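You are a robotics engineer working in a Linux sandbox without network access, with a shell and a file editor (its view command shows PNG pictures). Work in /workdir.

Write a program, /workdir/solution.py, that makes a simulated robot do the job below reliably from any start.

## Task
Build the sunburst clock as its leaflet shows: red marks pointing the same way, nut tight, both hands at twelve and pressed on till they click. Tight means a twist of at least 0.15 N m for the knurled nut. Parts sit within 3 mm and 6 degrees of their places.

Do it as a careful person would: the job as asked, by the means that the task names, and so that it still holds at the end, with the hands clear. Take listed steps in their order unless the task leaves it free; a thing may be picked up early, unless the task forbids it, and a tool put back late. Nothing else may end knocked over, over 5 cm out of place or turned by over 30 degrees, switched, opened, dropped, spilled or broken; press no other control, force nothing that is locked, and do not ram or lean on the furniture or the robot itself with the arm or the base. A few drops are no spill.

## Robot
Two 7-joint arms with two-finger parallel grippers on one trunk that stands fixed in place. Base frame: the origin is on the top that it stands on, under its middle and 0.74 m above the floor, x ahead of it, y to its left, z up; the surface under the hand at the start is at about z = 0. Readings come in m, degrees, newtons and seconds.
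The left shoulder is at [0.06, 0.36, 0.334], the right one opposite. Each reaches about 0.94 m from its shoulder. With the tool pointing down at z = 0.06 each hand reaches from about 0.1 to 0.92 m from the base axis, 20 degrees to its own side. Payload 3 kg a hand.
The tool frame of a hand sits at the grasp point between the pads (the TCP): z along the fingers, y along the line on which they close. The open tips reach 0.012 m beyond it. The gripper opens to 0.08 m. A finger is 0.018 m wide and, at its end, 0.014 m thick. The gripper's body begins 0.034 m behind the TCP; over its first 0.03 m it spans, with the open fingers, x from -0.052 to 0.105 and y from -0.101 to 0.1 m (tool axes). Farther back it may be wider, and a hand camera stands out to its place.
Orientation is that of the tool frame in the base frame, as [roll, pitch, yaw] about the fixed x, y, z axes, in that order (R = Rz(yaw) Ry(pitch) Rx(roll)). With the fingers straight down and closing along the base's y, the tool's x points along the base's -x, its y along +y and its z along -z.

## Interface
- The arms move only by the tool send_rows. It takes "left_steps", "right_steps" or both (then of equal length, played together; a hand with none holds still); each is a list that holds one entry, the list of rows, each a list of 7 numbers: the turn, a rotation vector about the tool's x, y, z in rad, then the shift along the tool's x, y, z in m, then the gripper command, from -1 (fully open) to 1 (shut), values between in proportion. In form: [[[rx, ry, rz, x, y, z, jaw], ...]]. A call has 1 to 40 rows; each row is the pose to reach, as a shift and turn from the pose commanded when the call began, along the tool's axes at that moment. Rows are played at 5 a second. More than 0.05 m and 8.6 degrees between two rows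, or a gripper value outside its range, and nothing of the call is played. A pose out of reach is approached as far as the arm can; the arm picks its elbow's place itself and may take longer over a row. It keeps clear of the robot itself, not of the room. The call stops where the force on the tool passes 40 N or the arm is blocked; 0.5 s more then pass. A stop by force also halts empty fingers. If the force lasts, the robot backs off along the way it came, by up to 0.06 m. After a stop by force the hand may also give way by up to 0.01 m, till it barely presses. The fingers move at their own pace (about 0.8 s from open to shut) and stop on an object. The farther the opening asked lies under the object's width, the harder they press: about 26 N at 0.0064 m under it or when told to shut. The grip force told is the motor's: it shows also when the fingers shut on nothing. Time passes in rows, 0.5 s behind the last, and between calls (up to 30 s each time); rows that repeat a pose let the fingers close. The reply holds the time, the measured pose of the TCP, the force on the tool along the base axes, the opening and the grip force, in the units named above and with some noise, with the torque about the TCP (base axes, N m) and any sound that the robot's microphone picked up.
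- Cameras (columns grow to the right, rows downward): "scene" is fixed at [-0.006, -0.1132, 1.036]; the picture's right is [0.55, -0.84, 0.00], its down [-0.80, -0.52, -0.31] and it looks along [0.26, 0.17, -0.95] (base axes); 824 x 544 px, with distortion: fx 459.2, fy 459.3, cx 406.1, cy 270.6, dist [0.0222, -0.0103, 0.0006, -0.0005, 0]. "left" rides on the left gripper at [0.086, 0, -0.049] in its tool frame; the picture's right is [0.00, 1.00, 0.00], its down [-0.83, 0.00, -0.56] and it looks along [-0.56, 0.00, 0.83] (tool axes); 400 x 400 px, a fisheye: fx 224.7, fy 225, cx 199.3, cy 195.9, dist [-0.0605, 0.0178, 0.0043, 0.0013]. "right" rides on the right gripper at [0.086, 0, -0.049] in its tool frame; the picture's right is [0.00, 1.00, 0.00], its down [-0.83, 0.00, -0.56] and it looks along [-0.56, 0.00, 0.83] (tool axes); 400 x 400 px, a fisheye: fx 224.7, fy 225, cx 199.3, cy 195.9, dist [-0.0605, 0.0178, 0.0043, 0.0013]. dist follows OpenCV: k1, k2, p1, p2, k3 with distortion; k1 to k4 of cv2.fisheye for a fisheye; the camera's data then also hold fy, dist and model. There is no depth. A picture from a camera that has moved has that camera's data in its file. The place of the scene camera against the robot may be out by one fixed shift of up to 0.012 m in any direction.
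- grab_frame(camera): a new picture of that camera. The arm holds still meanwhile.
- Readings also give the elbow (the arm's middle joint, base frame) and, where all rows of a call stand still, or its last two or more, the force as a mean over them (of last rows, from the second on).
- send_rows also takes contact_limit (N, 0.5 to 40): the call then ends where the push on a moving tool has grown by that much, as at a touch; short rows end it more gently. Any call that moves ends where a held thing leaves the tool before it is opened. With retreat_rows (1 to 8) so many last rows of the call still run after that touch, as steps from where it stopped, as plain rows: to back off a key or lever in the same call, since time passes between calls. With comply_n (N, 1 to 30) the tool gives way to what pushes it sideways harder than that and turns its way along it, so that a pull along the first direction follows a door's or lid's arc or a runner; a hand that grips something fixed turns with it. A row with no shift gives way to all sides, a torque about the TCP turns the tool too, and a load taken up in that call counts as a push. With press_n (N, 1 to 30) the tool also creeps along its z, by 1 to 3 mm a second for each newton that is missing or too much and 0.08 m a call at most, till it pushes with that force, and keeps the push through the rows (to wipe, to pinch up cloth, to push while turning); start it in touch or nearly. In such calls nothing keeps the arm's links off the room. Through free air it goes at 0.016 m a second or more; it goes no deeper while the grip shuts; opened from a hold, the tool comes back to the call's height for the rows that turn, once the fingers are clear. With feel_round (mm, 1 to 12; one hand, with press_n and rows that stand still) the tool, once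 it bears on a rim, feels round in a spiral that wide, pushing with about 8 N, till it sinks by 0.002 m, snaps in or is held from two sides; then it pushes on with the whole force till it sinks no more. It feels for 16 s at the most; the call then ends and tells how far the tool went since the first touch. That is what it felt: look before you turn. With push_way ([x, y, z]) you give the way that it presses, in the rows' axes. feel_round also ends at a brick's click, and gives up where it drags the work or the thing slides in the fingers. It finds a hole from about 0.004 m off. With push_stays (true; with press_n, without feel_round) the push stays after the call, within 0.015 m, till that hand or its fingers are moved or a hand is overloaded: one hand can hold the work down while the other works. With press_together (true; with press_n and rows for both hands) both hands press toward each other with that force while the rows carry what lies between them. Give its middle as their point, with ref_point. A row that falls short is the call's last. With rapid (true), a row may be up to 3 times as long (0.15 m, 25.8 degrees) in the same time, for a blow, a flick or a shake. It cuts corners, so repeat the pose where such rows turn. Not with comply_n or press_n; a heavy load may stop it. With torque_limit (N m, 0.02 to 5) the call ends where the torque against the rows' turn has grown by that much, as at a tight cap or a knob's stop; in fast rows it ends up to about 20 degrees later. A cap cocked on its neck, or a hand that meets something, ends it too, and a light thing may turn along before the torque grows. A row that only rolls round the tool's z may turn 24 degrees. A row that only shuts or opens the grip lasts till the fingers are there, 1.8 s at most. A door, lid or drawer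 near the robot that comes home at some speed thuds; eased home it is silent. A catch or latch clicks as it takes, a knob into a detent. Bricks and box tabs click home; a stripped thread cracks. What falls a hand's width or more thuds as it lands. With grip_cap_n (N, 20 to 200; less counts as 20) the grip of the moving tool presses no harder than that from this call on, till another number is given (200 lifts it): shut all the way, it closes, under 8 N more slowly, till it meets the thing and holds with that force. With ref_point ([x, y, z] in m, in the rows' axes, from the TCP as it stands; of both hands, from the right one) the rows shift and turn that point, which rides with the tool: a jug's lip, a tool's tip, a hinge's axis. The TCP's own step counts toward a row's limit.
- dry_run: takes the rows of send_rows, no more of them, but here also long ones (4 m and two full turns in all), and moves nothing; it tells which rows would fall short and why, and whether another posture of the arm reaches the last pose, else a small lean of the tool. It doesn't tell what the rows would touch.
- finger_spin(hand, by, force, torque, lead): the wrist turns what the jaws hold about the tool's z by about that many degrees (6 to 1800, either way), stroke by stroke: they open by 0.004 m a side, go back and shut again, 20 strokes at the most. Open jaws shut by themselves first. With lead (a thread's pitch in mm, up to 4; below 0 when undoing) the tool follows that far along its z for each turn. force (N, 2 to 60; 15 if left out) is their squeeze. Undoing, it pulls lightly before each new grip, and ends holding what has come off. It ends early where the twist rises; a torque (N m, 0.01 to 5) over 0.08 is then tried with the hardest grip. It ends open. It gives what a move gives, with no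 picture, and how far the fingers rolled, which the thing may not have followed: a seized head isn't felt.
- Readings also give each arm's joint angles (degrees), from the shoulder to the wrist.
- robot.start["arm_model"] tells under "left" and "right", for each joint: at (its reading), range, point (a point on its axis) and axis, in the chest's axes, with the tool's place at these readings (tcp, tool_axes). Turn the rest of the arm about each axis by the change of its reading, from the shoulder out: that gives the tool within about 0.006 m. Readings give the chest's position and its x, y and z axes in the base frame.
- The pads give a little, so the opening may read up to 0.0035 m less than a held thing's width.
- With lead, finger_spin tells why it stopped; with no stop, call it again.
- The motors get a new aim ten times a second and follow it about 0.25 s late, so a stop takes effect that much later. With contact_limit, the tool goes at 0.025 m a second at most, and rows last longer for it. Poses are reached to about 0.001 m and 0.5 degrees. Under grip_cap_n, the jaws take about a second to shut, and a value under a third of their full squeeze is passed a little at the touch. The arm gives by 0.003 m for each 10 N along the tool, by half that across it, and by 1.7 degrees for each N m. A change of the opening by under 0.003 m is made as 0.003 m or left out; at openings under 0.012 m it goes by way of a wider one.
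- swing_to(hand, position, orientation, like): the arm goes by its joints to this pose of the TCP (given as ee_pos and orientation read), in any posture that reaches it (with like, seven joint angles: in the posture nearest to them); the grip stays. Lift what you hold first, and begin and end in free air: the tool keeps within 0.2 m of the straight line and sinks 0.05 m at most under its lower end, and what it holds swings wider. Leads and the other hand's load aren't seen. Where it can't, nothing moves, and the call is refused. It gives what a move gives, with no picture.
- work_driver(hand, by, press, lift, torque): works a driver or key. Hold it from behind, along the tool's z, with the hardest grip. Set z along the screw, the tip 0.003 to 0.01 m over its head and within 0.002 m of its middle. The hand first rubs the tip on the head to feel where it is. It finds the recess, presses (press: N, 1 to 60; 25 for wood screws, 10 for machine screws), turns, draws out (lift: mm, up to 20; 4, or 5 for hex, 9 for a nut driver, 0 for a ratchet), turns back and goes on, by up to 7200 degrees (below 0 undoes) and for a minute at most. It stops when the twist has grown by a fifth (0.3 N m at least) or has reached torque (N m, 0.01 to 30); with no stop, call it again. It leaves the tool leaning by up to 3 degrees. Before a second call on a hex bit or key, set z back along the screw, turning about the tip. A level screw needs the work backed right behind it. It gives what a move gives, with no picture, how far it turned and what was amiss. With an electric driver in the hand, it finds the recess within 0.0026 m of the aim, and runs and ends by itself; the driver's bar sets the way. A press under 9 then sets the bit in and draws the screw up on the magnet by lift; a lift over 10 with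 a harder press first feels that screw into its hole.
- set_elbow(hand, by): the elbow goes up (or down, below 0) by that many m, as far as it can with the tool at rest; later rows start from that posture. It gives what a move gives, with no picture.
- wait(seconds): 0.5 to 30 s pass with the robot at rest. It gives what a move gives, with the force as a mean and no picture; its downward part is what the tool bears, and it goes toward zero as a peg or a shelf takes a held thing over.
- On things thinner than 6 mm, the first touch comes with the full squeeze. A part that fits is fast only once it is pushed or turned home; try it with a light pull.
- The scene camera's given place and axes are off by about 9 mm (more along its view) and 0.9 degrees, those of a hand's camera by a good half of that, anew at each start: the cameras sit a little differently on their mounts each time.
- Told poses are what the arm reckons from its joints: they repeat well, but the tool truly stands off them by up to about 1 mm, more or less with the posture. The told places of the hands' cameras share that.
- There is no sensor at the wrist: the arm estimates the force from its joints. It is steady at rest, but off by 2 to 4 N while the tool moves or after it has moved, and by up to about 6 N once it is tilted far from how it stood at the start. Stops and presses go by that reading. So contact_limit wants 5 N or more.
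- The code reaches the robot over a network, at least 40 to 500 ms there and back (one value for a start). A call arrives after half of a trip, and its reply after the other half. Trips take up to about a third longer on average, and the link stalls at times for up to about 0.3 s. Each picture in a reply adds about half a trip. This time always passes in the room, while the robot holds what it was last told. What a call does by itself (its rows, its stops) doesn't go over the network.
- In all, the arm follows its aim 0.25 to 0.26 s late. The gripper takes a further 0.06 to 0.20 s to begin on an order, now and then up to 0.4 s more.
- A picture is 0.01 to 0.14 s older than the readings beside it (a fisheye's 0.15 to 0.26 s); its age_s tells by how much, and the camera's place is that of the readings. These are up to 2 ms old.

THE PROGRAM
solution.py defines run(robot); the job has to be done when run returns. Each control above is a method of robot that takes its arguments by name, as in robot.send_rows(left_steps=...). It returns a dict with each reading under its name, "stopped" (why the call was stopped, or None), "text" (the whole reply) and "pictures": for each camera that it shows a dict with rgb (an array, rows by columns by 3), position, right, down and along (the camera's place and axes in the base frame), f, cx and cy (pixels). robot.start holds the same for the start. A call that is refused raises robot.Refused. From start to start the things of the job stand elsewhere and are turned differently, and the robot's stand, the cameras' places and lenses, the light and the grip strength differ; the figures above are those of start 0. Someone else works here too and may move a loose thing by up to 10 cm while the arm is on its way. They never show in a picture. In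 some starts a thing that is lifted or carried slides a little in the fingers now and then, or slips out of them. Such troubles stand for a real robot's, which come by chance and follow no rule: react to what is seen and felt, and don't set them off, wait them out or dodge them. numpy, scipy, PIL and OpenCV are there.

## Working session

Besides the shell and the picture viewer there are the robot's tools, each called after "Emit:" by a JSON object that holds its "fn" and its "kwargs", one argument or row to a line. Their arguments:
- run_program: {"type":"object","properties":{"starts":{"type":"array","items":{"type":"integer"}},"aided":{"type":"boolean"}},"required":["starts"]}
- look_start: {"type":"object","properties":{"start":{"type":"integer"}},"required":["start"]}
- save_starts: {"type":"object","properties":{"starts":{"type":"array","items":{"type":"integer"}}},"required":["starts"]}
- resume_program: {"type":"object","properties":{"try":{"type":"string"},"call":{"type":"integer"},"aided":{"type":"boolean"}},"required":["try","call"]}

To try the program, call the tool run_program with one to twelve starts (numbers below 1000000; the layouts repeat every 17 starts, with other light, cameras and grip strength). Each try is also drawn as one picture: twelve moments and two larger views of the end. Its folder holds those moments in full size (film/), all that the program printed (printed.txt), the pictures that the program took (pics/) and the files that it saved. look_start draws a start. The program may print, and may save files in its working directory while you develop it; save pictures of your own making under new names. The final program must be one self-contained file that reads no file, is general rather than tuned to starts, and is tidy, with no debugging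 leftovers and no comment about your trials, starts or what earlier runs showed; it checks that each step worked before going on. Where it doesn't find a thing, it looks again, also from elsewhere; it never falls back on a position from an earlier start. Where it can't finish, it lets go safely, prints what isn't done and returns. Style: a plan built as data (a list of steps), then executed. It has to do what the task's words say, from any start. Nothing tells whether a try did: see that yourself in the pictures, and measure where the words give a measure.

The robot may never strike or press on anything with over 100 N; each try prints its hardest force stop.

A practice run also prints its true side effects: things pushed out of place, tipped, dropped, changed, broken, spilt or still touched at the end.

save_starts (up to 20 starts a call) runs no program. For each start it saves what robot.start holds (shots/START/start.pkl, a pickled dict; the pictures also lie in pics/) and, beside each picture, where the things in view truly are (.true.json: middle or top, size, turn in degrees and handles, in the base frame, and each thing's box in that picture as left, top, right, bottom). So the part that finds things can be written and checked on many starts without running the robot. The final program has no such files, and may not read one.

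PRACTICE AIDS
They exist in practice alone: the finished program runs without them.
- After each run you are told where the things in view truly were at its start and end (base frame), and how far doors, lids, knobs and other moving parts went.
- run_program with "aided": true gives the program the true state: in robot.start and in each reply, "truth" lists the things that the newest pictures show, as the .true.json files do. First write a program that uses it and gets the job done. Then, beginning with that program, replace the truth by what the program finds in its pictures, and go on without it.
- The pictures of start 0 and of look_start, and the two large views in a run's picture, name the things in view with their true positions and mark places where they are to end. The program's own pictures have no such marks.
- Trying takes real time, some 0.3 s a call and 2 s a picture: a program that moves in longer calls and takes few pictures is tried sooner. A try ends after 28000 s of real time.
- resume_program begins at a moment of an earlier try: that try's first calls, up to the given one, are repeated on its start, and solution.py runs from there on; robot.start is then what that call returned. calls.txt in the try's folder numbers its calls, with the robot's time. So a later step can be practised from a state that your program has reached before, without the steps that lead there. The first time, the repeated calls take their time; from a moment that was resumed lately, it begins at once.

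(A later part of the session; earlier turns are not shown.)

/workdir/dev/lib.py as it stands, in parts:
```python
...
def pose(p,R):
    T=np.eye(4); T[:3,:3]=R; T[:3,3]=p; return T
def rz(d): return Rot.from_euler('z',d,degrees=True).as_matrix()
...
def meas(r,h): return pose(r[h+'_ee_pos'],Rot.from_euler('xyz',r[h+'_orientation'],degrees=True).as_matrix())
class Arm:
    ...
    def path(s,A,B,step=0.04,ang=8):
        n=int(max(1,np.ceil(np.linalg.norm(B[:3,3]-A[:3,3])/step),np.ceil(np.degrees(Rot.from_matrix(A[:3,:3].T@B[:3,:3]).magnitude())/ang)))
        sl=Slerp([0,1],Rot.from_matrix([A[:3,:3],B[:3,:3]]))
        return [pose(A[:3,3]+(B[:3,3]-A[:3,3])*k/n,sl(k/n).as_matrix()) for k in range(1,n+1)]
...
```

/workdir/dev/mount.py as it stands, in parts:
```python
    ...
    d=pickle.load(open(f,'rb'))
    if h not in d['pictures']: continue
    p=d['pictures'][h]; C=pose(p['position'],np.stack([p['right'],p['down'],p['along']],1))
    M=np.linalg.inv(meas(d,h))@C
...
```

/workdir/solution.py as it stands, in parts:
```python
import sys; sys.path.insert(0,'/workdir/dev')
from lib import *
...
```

```bash
cd /workdir; cat > dev/vis.py <<'E'
import sys; sys.path.insert(0,'/workdir/dev')
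from lib import *
from PIL import Image
from scipy.optimize import least_squares
def se3(x): return pose(x[:3],Rot.from_rotvec(x[3:6]).as_matrix())
class View:
    def __init__(s,p,fix=np.eye(4)):
        s.p=p; s.rgb=p['rgb']; R=np.stack([p['right'],p['down'],p['along']],1)
        u,_,vt=np.linalg.svd(R); s.told=pose(p['position'],u@vt); s.fix=fix
        s.img=cv2.GaussianBlur(s.rgb.astype(np.float32),(0,0),0.6)
    @property
    def T(s): return s.told@s.fix
    def proj(s,P,T=None):
        T=s.T if T is None else T
        Q=(np.asarray(P)-T[:3,3])@T[:3,:3]; p=s.p; k=p['dist']
        r=np.hypot(Q[...,0],Q[...,1])+1e-12; th=np.arctan2(r,Q[...,2]); t2=th*th
        g=th*(1+t2*(k[0]+t2*(k[1]+t2*(k[2]+t2*k[3]))))/r
        return np.stack([p['cx']+p['f']*g*Q[...,0],p['cy']+p['fy']*g*Q[...,1]],-1)
    def ray(s,uv,T=None):
        T=s.T if T is None else T; p=s.p; k=p['dist']; uv=np.asarray(uv,float)
        x=(uv[...,0]-p['cx'])/p['f']; y=(uv[...,1]-p['cy'])/p['fy']; rd=np.hypot(x,y)+1e-12; th=rd.copy()
        for _ in range(8):
            t2=th*th; th=rd/(1+t2*(k[0]+t2*(k[1]+t2*(k[2]+t2*k[3]))))
        return np.stack([np.sin(th)*x/rd,np.sin(th)*y/rd,np.cos(th)],-1)@T[:3,:3].T
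    def hit(s,uv,z):
        d=s.ray(uv); c=s.T[:3,3]; return c+d*((z-c[2])/d[...,2])[...,None]
    def sample(s,uv,img=None):
        uv=np.asarray(uv,np.float32); return cv2.remap(s.img if img is None else img,uv[...,0],uv[...,1],cv2.INTER_CUBIC)
    def plane(s,O,ex,ey,w,h,res):
        a=(np.arange(w)-w/2+.5)*res; b=(np.arange(h)-h/2+.5)*res
        P=np.array(O)+a[None,:,None]*np.array(ex)+b[:,None,None]*np.array(ey)
        return np.clip(s.sample(s.proj(P),s.rgb.astype(np.float32)),0,255).astype(np.uint8)
def load(f,fix=np.eye(4)): return View(list(pickle.load(open(f,'rb'))['pictures'].values())[0],fix)
def edges(v,P,D,L,thr=4):
    uv=v.proj(P); t=v.proj(P+D*1e-4)-uv; t/=np.linalg.norm(t,axis=1,keepdims=True)+1e-12
    n=np.stack([-t[:,1],t[:,0]],1); o=np.arange(-L-1,L+1.01,0.25)
    pr=sum(v.sample(uv[:,None]+n[:,None]*o[None,:,None]+t[:,None]*k) for k in(-1,0,1))/3
    g=np.linalg.norm(pr[:,4:]-pr[:,:-4],axis=2); oo=o[2:-2]
    i=np.argmax(g[:,1:-1]*np.exp(-.5*(oo[1:-1]/L)**2)*((g[:,1:-1]>=g[:,2:])&(g[:,1:-1]>=g[:,:-2])),1)+1; r=np.arange(len(i))
    a,b,c=g[r,i-1],g[r,i],g[r,i+1]; d=oo[i]+.25*np.clip(.5*(a-c)/np.minimum(a-2*b+c,-1e-6),-1,1)
    ok=(b>thr)&(b>=a)&(b>=c)&(np.hypot(uv[:,0]-200,uv[:,1]-200)<215)&(uv.min(1)>4)&(uv.max(1)<395)
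    return uv+n*d[:,None],n,ok
def circle(r,z,a0=0,a1=360,n=72,c=(0,0)):
    a=np.radians(np.linspace(a0,a1,n,endpoint=False)+(a1-a0)/n/2)
    return np.stack([c[0]+r*np.cos(a),c[1]+r*np.sin(a),z+0*a],1),np.stack([-np.sin(a),np.cos(a),0*a],1)
def seg(A,B,n=8,m=.12):
    A=np.array(A,float);B=np.array(B,float); t=np.linspace(m,1-m,n)[:,None]; return A+(B-A)*t,np.tile((B-A)/np.linalg.norm(B-A),(n,1))
def sphere(c,r,cam,n=12):
    a=c-cam; a/=np.linalg.norm(a); u=np.cross(a,[0.1,0.2,1]); u/=np.linalg.norm(u); w=np.cross(a,u); t=np.linspace(0,2*np.pi,n,endpoint=False)[:,None]
    return c+r*(u*np.cos(t)+w*np.sin(t)), -u*np.sin(t)+w*np.cos(t)
def cat(L): return np.vstack([l[0] for l in L]),np.vstack([l[1] for l in L])
def draw(v,Ps,s=3,crop=None):
    im=cv2.resize(v.rgb,None,fx=s,fy=s,interpolation=cv2.INTER_CUBIC)
    for P,col in Ps:
        for u in (v.proj(P) if P.shape[1]==3 else P): cv2.circle(im,tuple(np.round((u+.5)*s-.5).astype(int)),1,col,-1)
    return im
def grid(ims,cols,out):
    ims=list(ims)
    while len(ims)%cols: ims.append(np.zeros_like(ims[0]))
    Image.fromarray(np.vstack([np.hstack(ims[i:i+cols]) for i in range(0,len(ims),cols)])).save(out)
E
cat > dev/cal1.py <<'E'
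from vis import *
import re
mode=sys.argv[1]; pre=sys.argv[2]
N=13 if pre=='back' else 6
V=[load(f'runs/003_start8/{pre}{k}.pkl') for k in range(N)]
MOUNT=pose([0.086,0,-0.049],np.array([[0,1,0],[-0.8267,0,-0.5626],[-0.5626,0,0.8267]]).T)
if mode=='tcp':
  for l in open('runs/003_start8/printed.txt'):
    m=re.match(pre+r' (\d+) \[.*?\] (\[.*?\]) (\[.*?\])',l)
    if m:
        v=V[int(m[1])]; R=v.told[:3,:3]@MOUNT[:3,:3].T
        v.told=pose(eval(m[2]),R)@MOUNT
names='x y yaw zd rd zr ri ro rb zb br tip tw tx zt'.split()
x0=np.r_[np.zeros(6),0.3477,0.007,np.radians(-1),.016,.0574,.016,.087,.099,.133,.012,.006,.142,.03,.098,.012]
def model(x,v):
    g=dict(zip(names,x[6:])); B=pose([g['x'],g['y'],0],rz(np.degrees(g['yaw']))); cam=(np.linalg.inv(B)@v.told[:,3])[:3]
    L=[]
    for r,z,sg in[(g['rd'],g['zd'],1),(g['ro'],g['zr'],1),(g['ri'],g['zr'],-1)]:
        P,D=circle(r,z,n=120); P0,_=circle(abs(r),0,n=120)
        nrm=np.c_[D[:,1],-D[:,0],0*D[:,0]]*sg
        g0=dict(zip(names,x0[6:])); c0=rz(-np.degrees(g0['yaw']))@(v.told[:3,3]-[g0['x'],g0['y'],0])
        rr={1:0}.get(0,None) or (g0['rd'] if r==g['rd'] else g0['ro'] if sg>0 else g0['ri'])
        k=((c0-circle(rr,0,n=120)[0])*nrm).sum(1)<0
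        L.append((P[k],D[k]))
    for a in range(30,360,60): L.append(sphere(rz(a)@[g['rb'],0,g['zb']],g['br'],cam))
    for sg in(1,-1): L.append(seg([g['tip'],0,g['zt']],[0.1,sg*g['tw'],g['zt']],12))
    P,D=cat(L); return P@B[:3,:3].T+B[:3,3],D@B[:3,:3].T
x=x0.copy()
for it,L in enumerate([14,12,10,8,6,4,3,2,2,2]):
    obs=[]
    for v in V:
        v.fix=se3(x); P,D=model(x,v); obs.append(edges(v,P,D,L))
    def res(y):
        out=[]
        for v,(e,n,ok) in zip(V,obs):
            out.append(((v.proj(model(y,v)[0],v.told@se3(y))-e)*n).sum(1)[ok])
        return np.concatenate(out+[(y-x0)*np.r_[[20]*6,1,1,1,[3000 if it<4 else 30]*12]])
    s=least_squares(res,x,loss='cauchy',f_scale=max(.3,L/5),x_scale=1e-3,max_nfev=15); x=s.x
    r=res(x); print(L,len(r),np.median(abs(r)))
print('fix mm',x[:3]*1e3,'deg',np.degrees(x[3:6])); print({k:round(v*1e3,2) for k,v in zip(names,x[6:])})
for v,(e,n,ok) in zip(V,obs):
    v.fix=se3(x)
    def r1(d):
        y=x.copy(); y[6:9]+=d[:3]; y[[9,11,15,20]]+=d[3]; return ((v.proj(model(y,v)[0])-e)*n).sum(1)[ok]
    s=least_squares(r1,np.zeros(4),loss='cauchy',f_scale=.3,x_scale=1e-3)
    print(ok.sum(),round(np.median(abs(r1(np.zeros(4)))),3),round(np.median(abs(s.fun)),3),s.x*1e3)
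np.save(f'dev/cal_{pre}_{mode}.npy',x)
grid([draw(V[k],[(model(x,V[k])[0],(0,255,0))],2) for k in [0,2]],2,'dev/v.png')
E
cd /workdir; PYTHONPATH=dev python3 dev/cal1.py cam back | tail -17;  PYTHONPATH=dev python3 dev/cal1.py tcp back | tail -17
```

```text
Traceback (most recent call last):
  File "/workdir/dev/cal1.py", line 1, in <module>
    from vis import *
  File "/workdir/dev/vis.py", line 2, in <module>
    from lib import *
  File "/workdir/dev/lib.py", line 1, in <module>
    import numpy as np, cv2, pickle, os, time
ModuleNotFoundError: No module named 'cv2'
Traceback (most recent call last):
  File "/workdir/dev/cal1.py", line 1, in <module>
    from vis import *
  File "/workdir/dev/vis.py", line 2, in <module>
    from lib import *
  File "/workdir/dev/lib.py", line 1, in <module>
    import numpy as np, cv2, pickle, os, time
ModuleNotFoundError: No module named 'cv2'
```

```bash
cd /workdir; echo $PYTHONPATH; python3 -c "import cv2,scipy,numpy; print(cv2.__version__,scipy.__version__,numpy.__version__)"; python3 dev/cal1.py cam back | tail -17;  python3 dev/cal1.py tcp back | tail -17
```

```text
4.12.0 1.16.1 2.3.5
2 3676 0.22276302256766595
2 3673 0.21823416723958078
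fix mm [ 0.5734  5.0304 -3.1988] deg [ 0.27    0.4196 -0.3776]
{'x': np.float64(348.1), 'y': np.float64(8.11), 'yaw': np.float64(-14.29), 'zd': np.float64(17.95), 'rd': np.float64(57.78), 'zr': np.float64(18.05), 'ri': np.float64(89.79), 'ro': np.float64(99.68), 'rb': np.float64(130.64), 'zb': np.float64(16.11), 'br': np.float64(-0.0), 'tip': np.float64(141.47), 'tw': np.float64(30.77), 'tx': np.float64(98.0), 'zt': np.float64(17.5)}
336 0.22 0.185 [ 0.1054 -0.125  -2.936   0.0436]
336 0.235 0.199 [ 0.0653 -0.0129  0.282  -0.2742]
310 0.223 0.168 [ 0.0243  0.1414  1.2484 -0.1234]
285 0.192 0.177 [ 0.0202  0.0143 -1.8564 -0.052 ]
293 0.166 0.175 [-0.0104 -0.0722  0.3928  0.0046]
312 0.214 0.196 [-0.0239 -0.0083  1.6065 -0.0859]
292 0.186 0.159 [-0.0132 -0.1158  0.0604 -0.1191]
292 0.223 0.171 [-0.0243  0.2551  0.6202  0.0789]
257 0.175 0.141 [ 0.1466  0.1053 -1.3698  0.0185]
259 0.227 0.188 [ 0.0742  0.1014 -0.2609 -0.1238]
248 0.301 0.195 [-0.0224 -0.1435 -0.5295  0.2745]
166 0.166 0.158 [-0.0397  0.0059 -0.2418  0.0565]
266 0.333 0.294 [-0.2134 -0.2135  2.5257  0.1056]
2 3667 0.21400362371585244
2 3664 0.20667529626443634
fix mm [ 0.6267  4.939  -3.4716] deg [ 0.2414  0.4427 -0.3969]
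{'x': np.float64(347.85), 'y': np.float64(7.26), 'yaw': np.float64(-14.08), 'zd': np.float64(18.01), 'rd': np.float64(57.95), 'zr': np.float64(18.18), 'ri': np.float64(89.71), 'ro': np.float64(99.91), 'rb': np.float64(130.43), 'zb': np.float64(16.71), 'br': np.float64(-0.0), 'tip': np.float64(141.79), 'tw': np.float64(31.0), 'tx': np.float64(98.0), 'zt': np.float64(17.63)}
336 0.19 0.176 [ 0.0813 -0.0176 -1.2115 -0.1101]
335 0.209 0.189 [-0.0259  0.0688 -0.3983 -0.0914]
307 0.174 0.152 [-0.0713 -0.0595 -0.7538 -0.0628]
282 0.251 0.186 [-0.0068 -0.1251 -1.435  -0.2012]
292 0.182 0.169 [ 0.091   0.04    0.3198 -0.0589]
311 0.227 0.184 [ 0.0979 -0.1085  0.5822 -0.1105]
293 0.174 0.164 [ 0.0765 -0.05   -0.9167 -0.0354]
290 0.176 0.172 [-0.1063 -0.0631  0.5292 -0.0049]
256 0.293 0.156 [-0.1027  0.3049 -1.2632 -0.0893]
260 0.255 0.184 [0.188  0.1628 0.3056 0.0732]
247 0.221 0.176 [-0.225  -0.0022 -0.0191  0.1243]
167 0.204 0.2 [ 0.1138 -0.0889  0.5623 -0.0881]
267 0.32 0.269 [-0.1169 -0.1553  4.239   0.341 ]
```

```bash
cd /workdir; python3 -c "
import pickle,glob,json
import re,numpy as np,sys
sys.path.insert(0,'dev')
from lib import *
MOUNT=pose([0.086,0,-0.049],np.array([[0,1,0],[-0.8267,0,-0.5626],[-0.5626,0,0.8267]]).T)
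for l in open('runs/003_start8/printed.txt'):
    m=re.match(r'(back|dial|min|ray|lback) (\d+) (\[.*?\]) (\[.*?\]) (\[.*?\])',l)
    if m:
        p=list(pickle.load(open(f'runs/003_start8/{m[1]}{m[2]}.pkl','rb'))['pictures'].values())[0]
        C=pose(p['position'],np.stack([p['right'],p['down'],p['along']],1))@np.linalg.inv(MOUNT)
        T=pose(eval(m[4]),Rot.from_euler('xyz',eval(m[5]),degrees=True).as_matrix())
        cmd=np.array(m[3].strip('[]').split(),float)
        print(m[1],m[2],np.round((C[:3,3]-T[:3,3])*1e3,2),np.round(np.degrees(Rot.from_matrix(C[:3,:3]@T[:3,:3].T).as_rotvec()),2),np.round((T[:3,3]-cmd)*1e3,1))
"
```

```text
back 0 [ 0.3   0.91 -0.33] [-0.02 -0.01  0.02] [ 0.1  0.3 -0.3]
back 1 [ 0.4   0.93 -0.48] [ 0.02 -0.    0.02] [-0.5  0.3  0. ]
back 2 [ 0.35  1.21 -0.29] [-0.03 -0.04  0.03] [-0.1 -0.2 -0.2]
back 3 [ 0.2   1.09 -0.07] [-0.06 -0.05  0.03] [ 0.2 -0.2 -0.4]
back 4 [ 0.01  0.79 -0.18] [-0.05 -0.    0.07] [ 0.2 -0.1 -0.6]
back 5 [-0.03  0.97 -0.19] [-0.09 -0.04  0.05] [ 0.2 -0.2 -0.3]
back 6 [ 0.25  0.83 -0.29] [0.03 0.01 0.08] [0.4 0.  0. ]
back 7 [ 0.43  1.1  -0.14] [-0.01  0.01  0.12] [-0.3 -0.1  0. ]
back 8 [ 0.5   0.72 -0.06] [-0.03  0.04  0.01] [0.1 0.7 0. ]
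back 9 [ 0.04  0.83 -0.35] [-0.03 -0.01  0.  ] [0.9 0.  0.2]
back 10 [ 0.37  0.77 -0.03] [-0.06  0.01  0.09] [ 0.2  0.  -0.3]
back 11 [-0.12  1.01 -0.06] [-0.    0.01  0.13] [ 0.2  0.3 -0.6]
back 12 [ 0.02  0.73 -0.38] [-0.06 -0.01  0.02] [ 0.7  0.3 -0.2]
dial 0 [0.14 1.1  0.11] [-0.05  0.03  0.07] [ 0.1  0.1 -0.3]
dial 1 [ 0.33  1.   -0.4 ] [0.01 0.   0.08] [ 0.  -0.4 -0.2]
dial 2 [ 0.3   0.54 -0.36] [-0.09 -0.   -0.  ] [ 0.  -0.1  0.1]
dial 3 [-0.06  0.93 -0.12] [-0.04 -0.02  0.05] [ 0.1 -0.2 -0.5]
dial 4 [ 0.52  0.88 -0.13] [-0.03  0.02  0.12] [-0.2 -0.2 -0.1]
dial 5 [ 0.61  0.97 -0.31] [ 0.02 -0.04  0.07] [-0.4  0.4  0. ]
min 0 [ 0.25  0.68 -0.21] [-0.07 -0.05  0.06] [-0.1  0.  -0.4]
min 1 [ 0.02  1.06 -0.3 ] [-0.02 -0.    0.07] [0.2 0.2 0. ]
min 2 [ 0.06  1.   -0.05] [-0.06 -0.04  0.01] [-0.2 -0.2  0. ]
min 3 [0.4  0.99 0.22] [0.01 0.02 0.11] [ 0.   0.2 -0.2]
min 4 [ 0.32  0.85 -0.11] [0.02 0.   0.1 ] [0.3 0.1 0. ]
ray 0 [-0.71  0.09 -0.18] [-0.07 -0.04  0.09] [ 0.   0.3 -0.4]
ray 1 [-0.52  0.21 -0.23] [-0.06 -0.02  0.03] [-0.5  0.2  0.2]
ray 2 [-0.37  0.09 -0.27] [-0.02  0.01  0.06] [-0.4 -0.3  0.1]
ray 3 [-0.3  -0.11 -0.46] [-0.03  0.02  0.06] [-0.4  0.2 -0.1]
ray 4 [-0.29  0.1  -0.42] [-0.01 -0.    0.01] [-0.6 -0.2 -0.3]
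ray 5 [-0.4  -0.09 -0.13] [ 0.01 -0.    0.04] [ 0.2  0.5 -0.4]
ray 6 [-0.56 -0.12 -0.25] [-0.03 -0.02  0.02] [-0.5  0.2 -0.1]
lback 0 [-0.77  0.04 -0.54] [-0.01 -0.    0.04] [-0.2  0.3 -0.3]
lback 1 [-0.41 -0.15 -0.25] [-0.06 -0.    0.01] [ 0.1  0.5 -0.3]
lback 2 [-0.29  0.1  -0.44] [-0.02  0.01  0.06] [-0.4  0.5  0.2]
lback 3 [-0.37 -0.1  -0.28] [ 0.02 -0.04  0.08] [0.2 0.  0.3]
lback 4 [-0.57 -0.3  -0.41] [-0.05 -0.06  0.11] [0.  0.1 0. ]
lback 5 [-0.79  0.15 -0.56] [-0.07  0.03  0.08] [ 0.1 -0.1 -0.3]
```

```bash
cd /workdir; python3 dev/cal1.py cam lback | tail -8; cat > dev/g1.py <<'E'
from vis import *
x=np.load('dev/cal_back_cam.npy'); fix=se3(x); c=np.array([x[6],x[7],0]); yaw=np.degrees(x[8])
def ruled(v,O,ex,ey,w,h,res,zlines):
    im=v.plane(O,ex,ey,w,h,res).copy()
    for k in range(-100,101):
        px=int(round(w/2-.5+k*1e-3/res))
        if 0<=px<w: cv2.line(im,(px,0),(px,14 if k%5==0 else 7),(0,255,0),1)
    for k in range(-100,101):
        py=int(round(h/2-.5+k*1e-3/res))
        if 0<=py<h:
            cv2.line(im,(0,py),(14 if k%5==0 else 7,py),(0,255,0),1)
            if k%5==0: cv2.putText(im,str(round(O[2]*1e3-k)) if zlines else str(k),(16,py+4),0,.4,(0,255,0),1)
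    return np.clip((im/255.)**.7*255,0,255).astype(np.uint8)
def side(v,c,z,w,h,res):
    d=c-v.T[:3,3]; d[2]=0; d/=np.linalg.norm(d); ex=np.array([d[1],-d[0],0])
    return ruled(v,c+[0,0,z],ex,[0,0,-1],w,h,res,True)
if __name__=='__main__':
  ims=[]
  for k in [8,9,10,4]:
    v=load(f'runs/003_start8/back{k}.pkl',fix); ims.append(side(v,c,.037,400,700,0.00007))
  ims2=[]
  for k,a,r in [(10,60,.037),(10,0,.037),(8,0,.037),(8,60,.095)]:
    v=load(f'runs/003_start8/back{k}.pkl',fix); ims2.append(side(v,c+rz(yaw+a)@[r,0,0],.022,400,300,0.00007))
  Image.fromarray(np.vstack([np.hstack(ims),np.hstack(ims2)])).save('dev/v.png')
E
python3 dev/g1.py
```

```text
fix mm [5.1103 0.9644 7.3317] deg [-0.0728  0.3628 -0.1053]
{'x': np.float64(347.42), 'y': np.float64(7.33), 'yaw': np.float64(-13.16), 'zd': np.float64(18.44), 'rd': np.float64(57.77), 'zr': np.float64(18.46), 'ri': np.float64(89.48), 'ro': np.float64(89.59), 'rb': np.float64(129.44), 'zb': np.float64(20.12), 'br': np.float64(0.0), 'tip': np.float64(141.85), 'tw': np.float64(30.82), 'tx': np.float64(98.0), 'zt': np.float64(17.95)}
336 0.155 0.154 [ 0.0155 -0.0133  1.9348 -0.0173]
286 0.187 0.122 [ 0.0533 -0.1307 -0.4303  0.1088]
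295 0.209 0.149 [-0.0235  0.1604  0.4858  0.1482]
290 0.22 0.171 [0.0269 0.0366 0.4447 0.1308]
313 0.143 0.14 [-0.0719  0.0226 -0.5474 -0.122 ]
296 0.171 0.129 [-0.0465  0.0367 -0.8112 -0.1329]
```

View /workdir/dev/v.png

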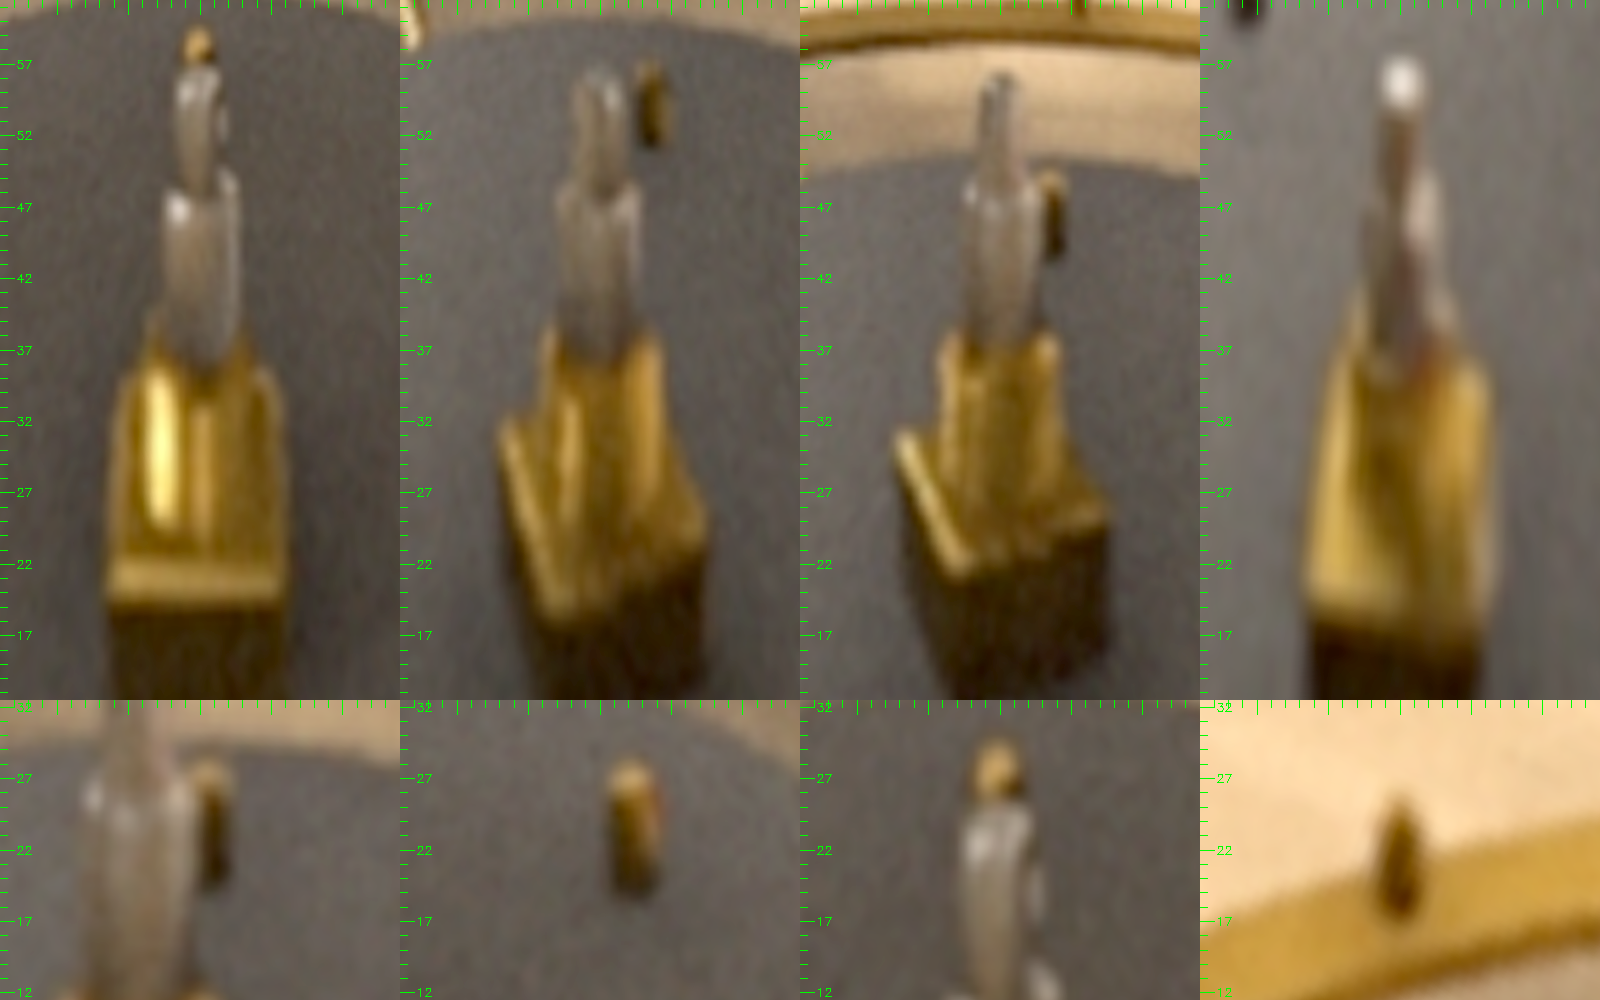

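```bash
cd /workdir; sed -i 's/\[3000 if it<4 else 30\]\*12/[3000 if it<4 or pre!="back" else 30]*12/; s/^x0=np.r_.*/x0=np.r_[np.zeros(6),0.3477,0.007,np.radians(-1),.018,.058,.018,.090,.100,.130,.016,.006,.142,.031,.098,.018]/' dev/cal1.py; python3 dev/cal1.py cam lback | tail -8;  python3 dev/cal1.py cam back | tail -15 | head -2; cat > dev/g2.py <<'E'
from g1 import *
fl=se3(np.load('dev/cal_lback_cam.npy'))
def top(v,c,yaw,w,h,res): return ruled(v,np.array(c),rz(yaw)@[1,0,0],rz(yaw)@[0,-1,0],w,h,res,False)
a=top(load('runs/003_start8/ray1.pkl',fl),[0.43,0.25,0.018],88,1500,330,0.0001)
b=top(load('runs/003_start8/ray1.pkl',fl),[0.383,0.238,0.018],86,1500,330,0.0001)
m1=top(load('runs/003_start8/min0.pkl',fix),[0.383,-0.433,0.001],267,750,250,0.0001)
m2=top(load('runs/003_start8/min1.pkl',fix),[0.383,-0.433,0.001],267,750,250,0.0001)
m3=top(load('runs/003_start8/min0.pkl',fix),[0.383,-0.433,0.009],267,750,250,0.0001)
m4=top(load('runs/003_start8/min1.pkl',fix),[0.383,-0.433,0.009],267,750,250,0.0001)
d1=top(load('runs/003_start8/dial0.pkl',fix),[0.466,-0.262,0.003],59,750,750,0.00016)
d2=top(load('runs/003_start8/dial2.pkl',fix),[0.466,-0.262,0.003],59,750,750,0.00016)
Image.fromarray(np.vstack([a,b,np.hstack([m1,m2]),np.hstack([m3,m4]),np.hstack([d1,d2])])).save('dev/v.png')
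E
python3 dev/g2.py
```

```text
fix mm [5.1091 0.8028 7.1807] deg [-0.093   0.3689 -0.1168]
{'x': np.float64(347.39), 'y': np.float64(7.34), 'yaw': np.float64(-12.9), 'zd': np.float64(18.24), 'rd': np.float64(57.89), 'zr': np.float64(18.25), 'ri': np.float64(89.68), 'ro': np.float64(89.77), 'rb': np.float64(129.82), 'zb': np.float64(19.9), 'br': np.float64(-0.0), 'tip': np.float64(142.02), 'tw': np.float64(31.0), 'tx': np.float64(98.0), 'zt': np.float64(17.84)}
336 0.17 0.168 [-0.0127 -0.007   2.0497 -0.155 ]
286 0.186 0.122 [ 0.0514 -0.1385 -0.4103  0.1236]
296 0.214 0.144 [-0.0245  0.1655  0.3885  0.1575]
293 0.233 0.173 [0.0413 0.0391 0.5385 0.1478]
308 0.164 0.14 [-0.0834  0.0124 -0.085  -0.125 ]
296 0.166 0.12 [-0.042   0.0358 -1.0389 -0.1262]
fix mm [ 0.5542  5.0119 -3.1877] deg [ 0.2635  0.4252 -0.3726]
{'x': np.float64(348.1), 'y': np.float64(8.11), 'yaw': np.float64(-14.5), 'zd': np.float64(17.96), 'rd': np.float64(57.77), 'zr': np.float64(18.06), 'ri': np.float64(89.81), 'ro': np.float64(99.66), 'rb': np.float64(130.67), 'zb': np.float64(16.1), 'br': np.float64(-0.0), 'tip': np.float64(141.48), 'tw': np.float64(30.74), 'tx': np.float64(98.0), 'zt': np.float64(17.51)}
```

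View /workdir/dev/v.png

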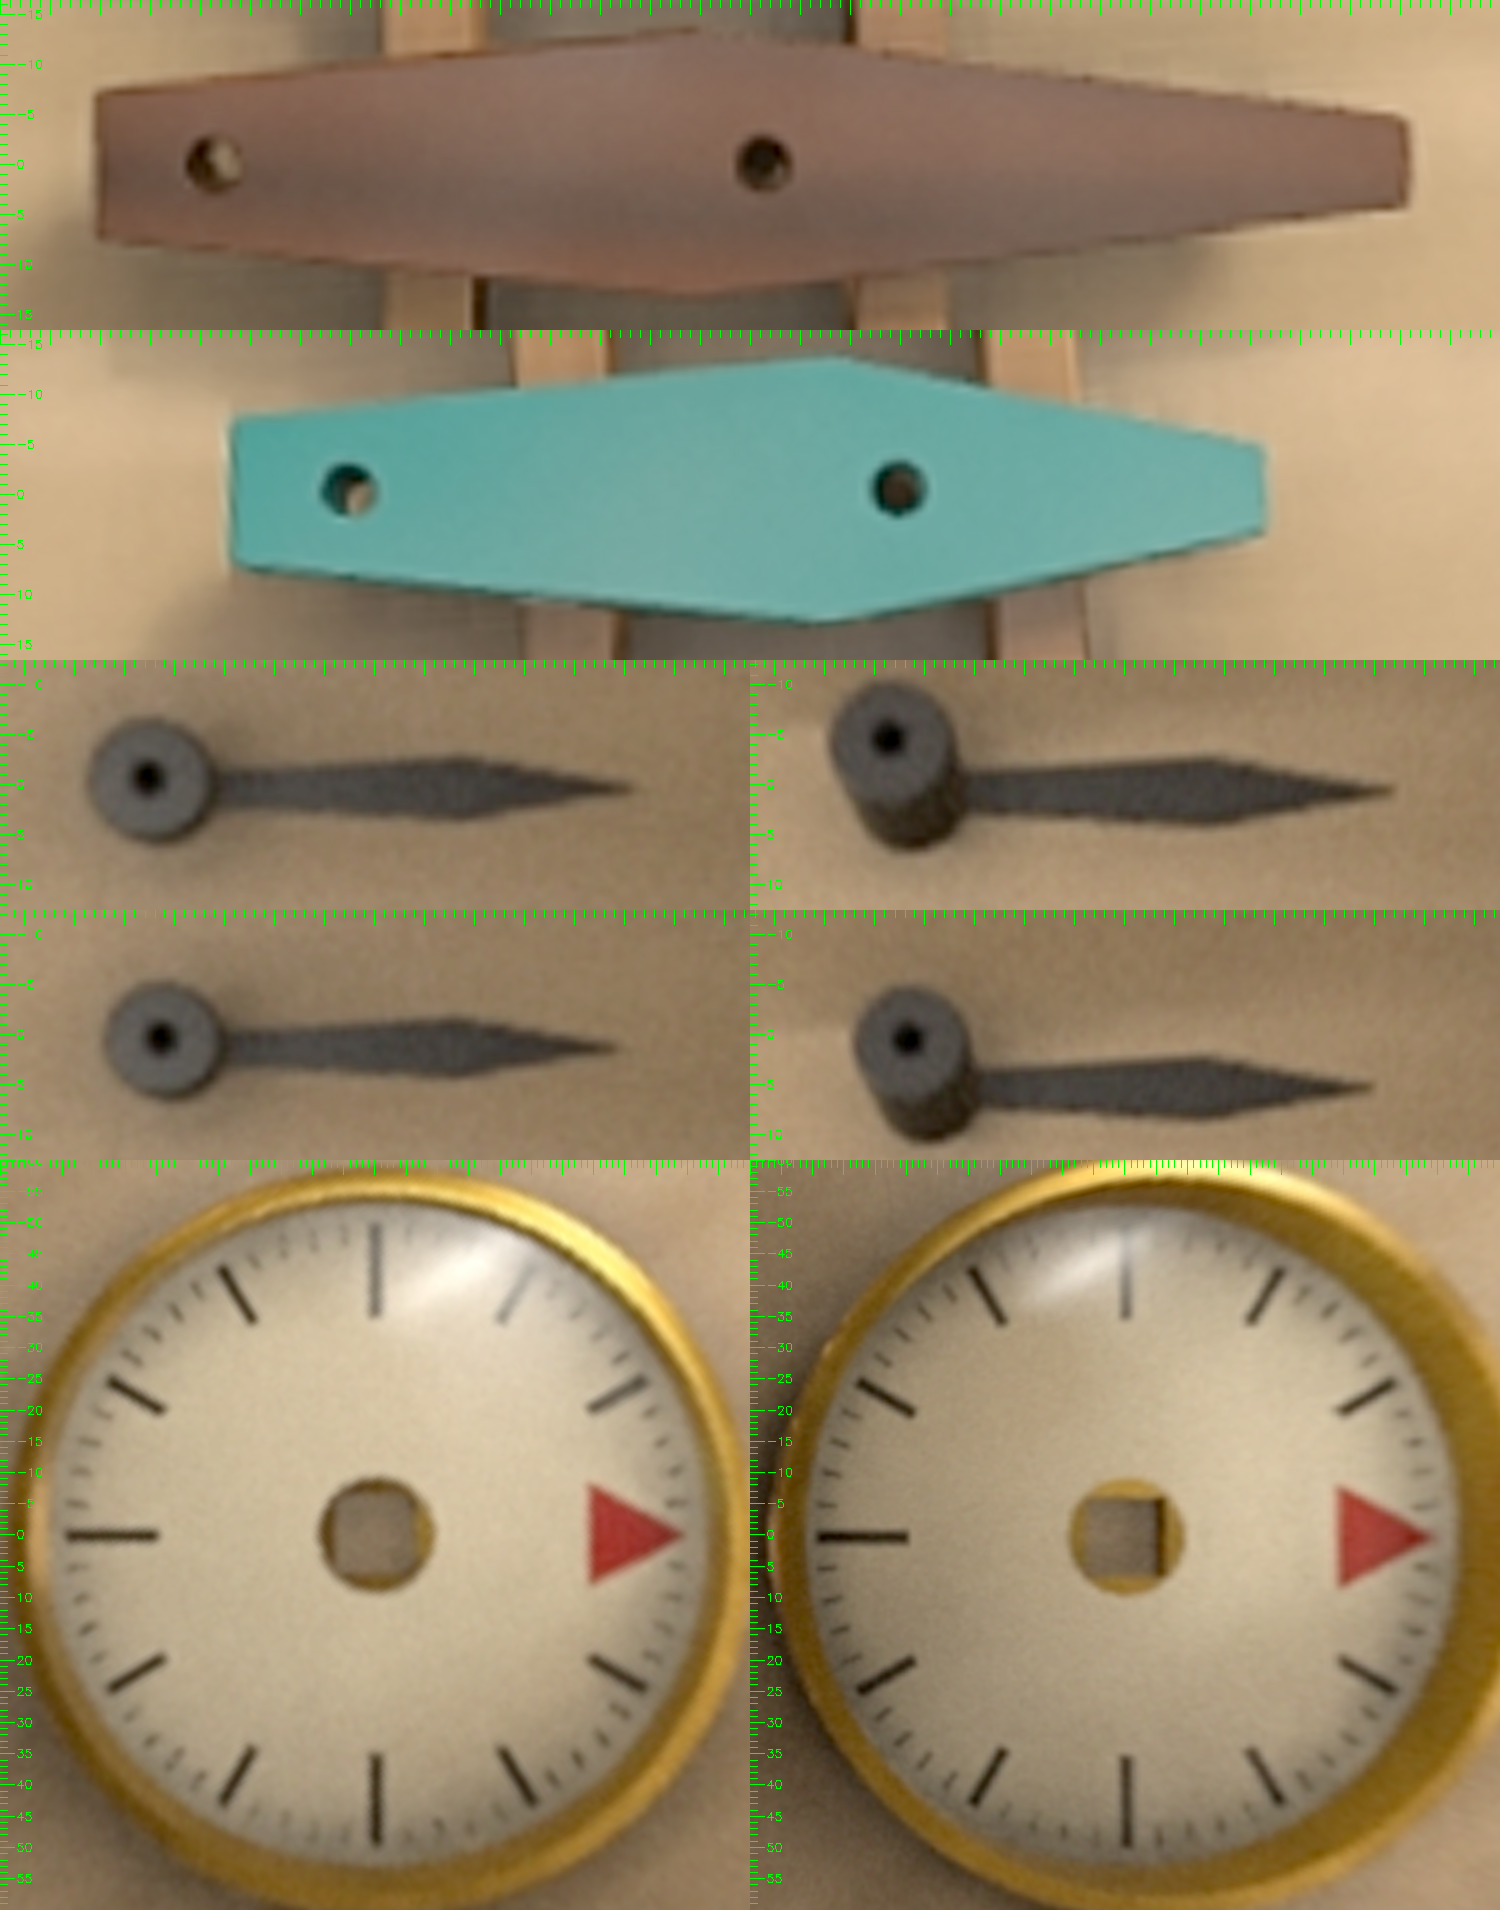

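```bash
cd /workdir; cat > dev/kin0.py <<'E'
from vis import *
# Panda DH (modified), right arm; the left is its mirror image
DH=[(0,.333,0),(0,0,-90),(0,.316,90),(.0825,0,90),(-.0825,.384,-90),(0,0,90),(.088,0,90)]
def frames(q,side):
    f=np.array(q,float); f[3]=-f[3]; f[5]=180-f[5]; f[6]=f[6]+45
    T=pose([0,0,.001],np.eye(3)); out=[T]
    for (a,d,al),t in zip(DH,f):
        T=T@pose([a,0,0],rx(al))@pose([0,0,d],rz(t)); out.append(T)
    out.append(T@pose([0,0,.2072],rz(-45+180)))
    M=np.diag([1,-1,1,1.]) if side=='left' else np.eye(4)
    return [M@pose([.06,-.36,0],np.eye(3))@F for F in out]
SPH=[(0,0,0,.07,.075),(0,-.07,0,.05,.075),
(1,0,-.075,0,.058),(1,0,-.03,0,.06),(1,0,0,-.12,.06),(1,0,0,-.17,.06),(1,0,-.04,-.06,.058),
(2,0,0,.03,.06),(2,0,0,.075,.058),(2,0,-.06,.04,.058),(2,0,-.12,0,.06),(2,0,-.17,0,.06),
(3,0,0,-.06,.055),(3,0,0,-.1,.06),(3,.08,.06,0,.055),(3,.08,.02,0,.055),(3,.04,.03,-.03,.055),
(4,0,0,.02,.055),(4,0,0,.06,.055),(4,-.08,.095,0,.058),(4,-.08,.06,0,.055),(4,-.04,.03,.03,.055),
(5,0,.03,0,.052),(5,0,.08,0,.05),(5,0,0,-.22,.058),(5,0,.045,-.18,.045),(5,0,.075,-.13,.035),(5,0,.085,-.07,.035),
(6,0,0,.009,.052),(6,.045,0,0,.048),(6,.088,.04,0,.046),(6,.088,0,0,.046),(7,0,0,.07,.046),(7,.04,.04,.085,.032)]
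def sproj(p,P):
    R=np.stack([p['right'],p['down'],p['along']],1); Q=(np.asarray(P,float)-p['position'])@R
    K=np.array([[p['f'],0,p['cx']],[0,p['fy'],p['cy']],[0,0,1]])
    return cv2.projectPoints(Q.reshape(-1,3),np.zeros(3),np.zeros(3),K,np.array(p['dist']))[0][:,0],Q.reshape(-1,3)[:,2]
if __name__=='__main__':
  ims=[]
  for i in [2,9,14,12]:
    d=pickle.load(open(f'shots/{i}/start.pkl','rb')); p=d['pictures']['scene']; im=p['rgb'].copy()
    for h in ['left','right']:
        F=frames(d['arm_model'][h]['at'],h); T=meas(d,h)
        print(i,h,(F[-1][:3,3]-T[:3,3])*1e3,np.round(T[:3,:3].T@F[-1][:3,:3],3).ravel())
        for l,x,y,z,r in SPH:
            u,Z=sproj(p,(F[l]@[x,y,z,1])[:3])
            if Z[0]>.12 and abs(u).max()<2000: cv2.circle(im,tuple(u[0].astype(int)),int(p['f']*r/Z[0]),(0,255,0),1)
        for lo,hi,col in[([-.032,-.101,-.105],[.032,.101,-.034],(255,0,0)),([.066,-.02,-.08],[.105,.02,-.034],(0,0,255))]:
            C=np.array([[(lo,hi)[a][0],(lo,hi)[b][1],(lo,hi)[c][2]] for a in(0,1) for b in(0,1) for c in(0,1)])
            u,Z=sproj(p,C@T[:3,:3].T+T[:3,3])
            if Z.min()>.1:
              for a in range(8):
                for b in (1,2,4):
                    if not a&b: cv2.line(im,tuple(u[a].astype(int)),tuple(u[a|b].astype(int)),col,1)
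    for z in np.arange(0,1.01,.05):
        u,Z=sproj(p,[-.05,0,z])
        if Z[0]>.1 and abs(u).max()<2000: cv2.circle(im,tuple(u[0].astype(int)),3,(255,255,0),-1)
    ims.append(im)
  grid(ims,2,'dev/v.png')
E
python3 dev/kin0.py
```

```text
2 left [ 0.0826 -0.079  -0.2172] [ 1.     0.    -0.001  0.    -1.    -0.     0.001 -0.     1.   ]
2 right [-0.0255  0.0321 -0.2134] [ 1.    -0.001  0.     0.001  1.    -0.001 -0.     0.001  1.   ]
9 left [ 0.2381 -0.2728 -0.2881] [ 1.     0.    -0.001  0.    -1.     0.     0.001  0.     1.   ]
9 right [ 0.1144 -0.1162 -0.1341] [ 1.  0. -0. -0.  1. -0.  0.  0.  1.]
14 left [-0.024  -0.2642 -0.1396] [ 1. -0. -0. -0. -1.  0.  0.  0.  1.]
14 right [-0.0602 -0.3441 -0.1839] [ 1. -0.  0.  0.  1.  0. -0. -0.  1.]
12 left [ 0.0932 -0.2186 -0.3873] [ 1.     0.001 -0.     0.001 -1.    -0.     0.    -0.     1.   ]
12 right [-0.1372 -0.0334 -0.3153] [ 1.     0.     0.    -0.     1.     0.001 -0.    -0.001  1.   ]
```

View /workdir/dev/v.png

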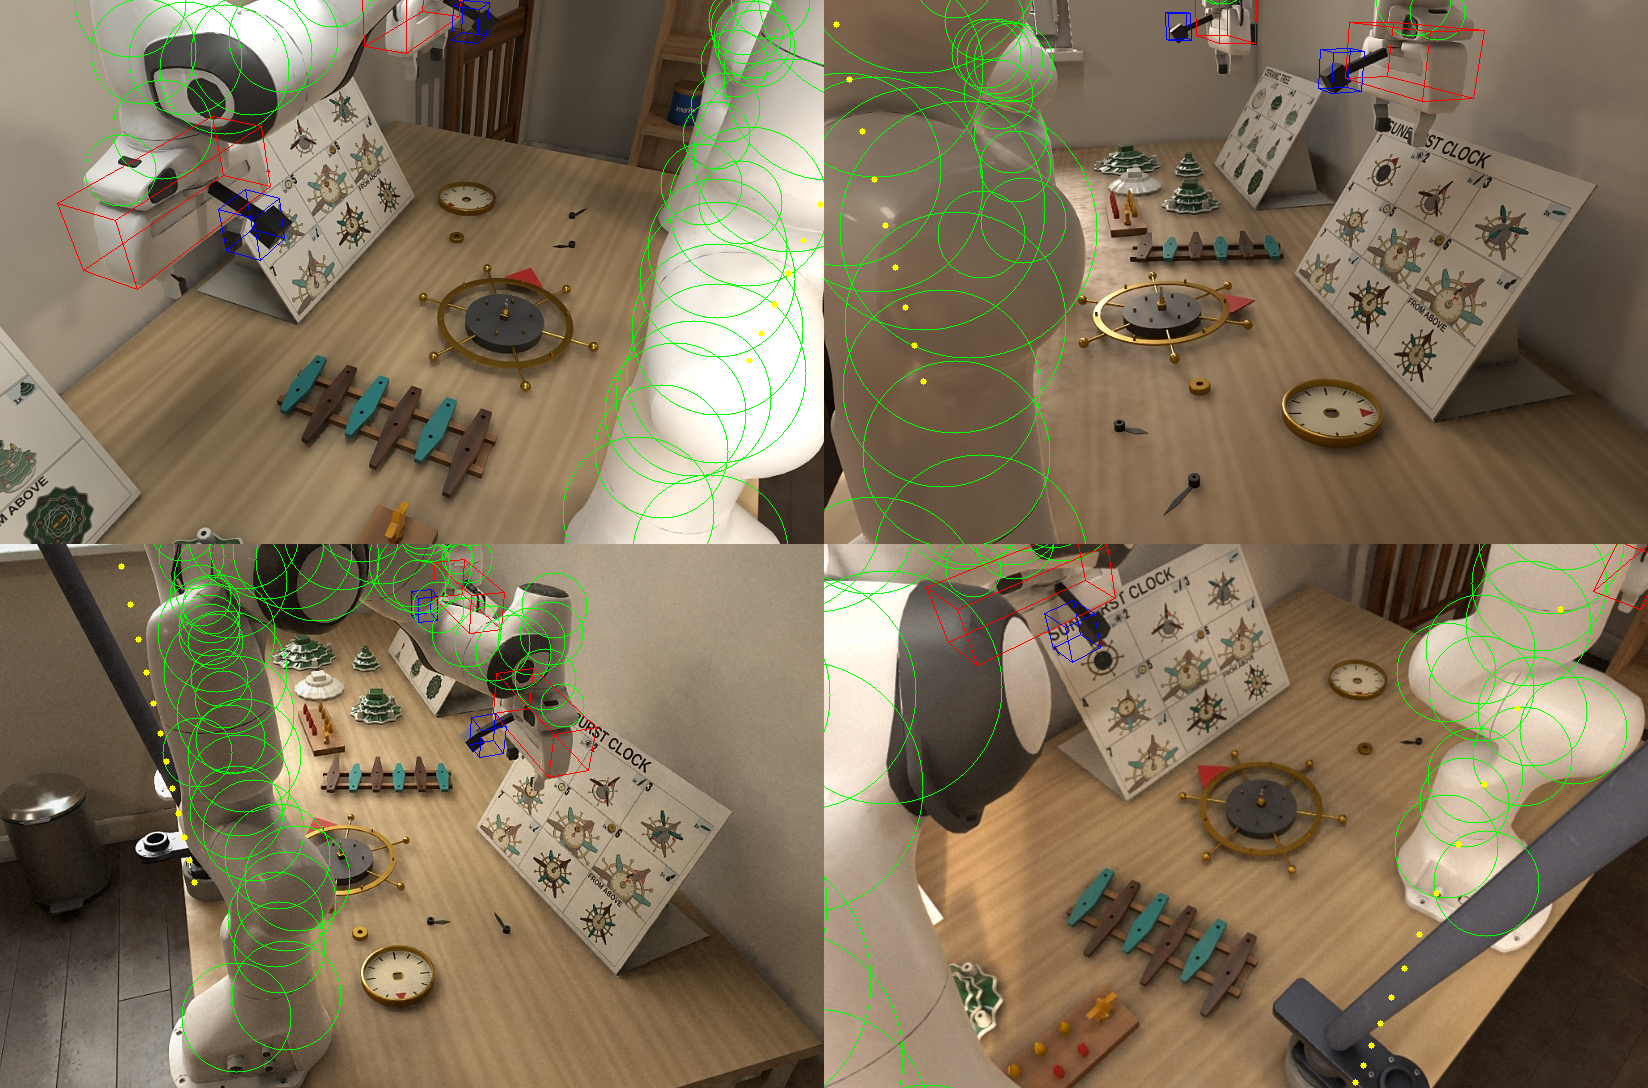

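```bash
cd /workdir; cat > dev/tri.py <<'E'
from kin0 import *
S={i:pickle.load(open(f'shots/{i}/start.pkl','rb'))['pictures']['scene'] for i in range(17)}
def tri(obs):
    s=least_squares(lambda X:np.concatenate([sproj(S[i],X)[0][0]-u for i,u in obs.items()]),[0,0,.1]); return s.x,np.abs(s.fun).max()
print('front left',tri({0:(360,350),4:(378,326),12:(449,466),7:(383,396),1:(354,398)}))
print('front right',tri({0:(381,359),4:(411,326),12:(474,435),7:(414,396),1:(383,410)}))
print('pole base',tri({0:(352,397),4:(394,372),12:(514,492),7:(397,437)}))
def hit(i,u,z=None,y=None):
    p=S[i]; R=np.stack([p['right'],p['down'],p['along']],1); d=R@[(u[0]-p['cx'])/p['f'],(u[1]-p['cy'])/p['fy'],1]; c=p['position']
    t=(z-c[2])/d[2] if z is not None else (y-c[1])/d[1]; return c+t*d
for u in [(40,0),(68,0),(110,135),(133,135),(162,225),(178,225)]: print('pole14',hit(14,u,y=0))
for u in [(824,205),(824,290),(640,365),(660,405)]: print('pole12',hit(12,u,y=0))
for u in [(544,335),(560,415),(635,418),(600,296),(560,312)]: print('base4',hit(4,u,z=0.01))
for u in [(0,15),(705,15),(736,458),(0,458)]: print('table4',hit(4,u,z=0))
for i in [0,1,5,7,8,10,11]:
    pass
for n,u in [('bl',(1297-824,273)),('br',(1436-824,420)),('tr',(1597-824,181)),('foot',(1574-824,394))]: print(n,hit(9,u,z=0),hit(9,u,z=0.265))
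E
python3 dev/tri.py; python3 - <<'E'
import sys; sys.path.insert(0,'/workdir/dev')
from vis import *
ims=[]
for i in [4,7,11,14,12,16]:
    p=pickle.load(open(f'/workdir/shots/{i}/start.pkl','rb'))['pictures']['scene']
    from kin0 import sproj
    u=sproj(p,[0.05,-0.36,0.06])[0][0].astype(int); im=cv2.copyMakeBorder(p['rgb'],200,200,200,200,0)
    c=im[u[1]+200-125:u[1]+200+125,u[0]+200-125:u[0]+200+125]; ims.append(cv2.resize(c,None,fx=2,fy=2,interpolation=cv2.INTER_CUBIC))
grid(ims,3,'/workdir/dev/v.png')
E
```

```text
front left (array([0.0568, 0.0189, 0.142 ]), np.float64(6.543111031784747))
front right (array([ 0.0618, -0.0292,  0.1382]), np.float64(9.177389559719359))
pole base (array([-0.0105, -0.0104,  0.1334]), np.float64(9.871240885603356))
pole14 [-0.1418  0.      0.5882]
pole14 [-0.1095  0.      0.5855]
pole14 [-0.1017  0.      0.3977]
pole14 [-0.0712  0.      0.3934]
pole14 [-0.0606  0.      0.2382]
pole14 [-0.037   0.      0.2338]
pole12 [-0.1043  0.      0.6109]
pole12 [-0.123   0.      0.5726]
pole12 [-0.0691  0.      0.4527]
pole12 [-0.0904  0.      0.4301]
base4 [ 0.0401 -0.2866  0.01  ]
base4 [-0.1023 -0.3091  0.01  ]
base4 [-0.1094 -0.4429  0.01  ]
base4 [ 0.1097 -0.3923  0.01  ]
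base4 [ 0.0814 -0.3176  0.01  ]
table4 [0.6805 0.7561 0.    ]
table4 [ 0.6619 -0.6332  0.    ]
table4 [-0.1831 -0.6232  0.    ]
table4 [-0.1654  0.6939  0.    ]
bl [0.4946 0.1825 0.    ] [ 0.282  -0.3618  0.265 ]
br [ 0.5076 -0.2233  0.    ] [ 0.287  -0.5188  0.265 ]
tr [1.4012 0.5113 0.    ] [ 0.6329 -0.2345  0.265 ]
foot [ 0.6903 -0.221   0.    ] [ 0.3577 -0.5179  0.265 ]
```

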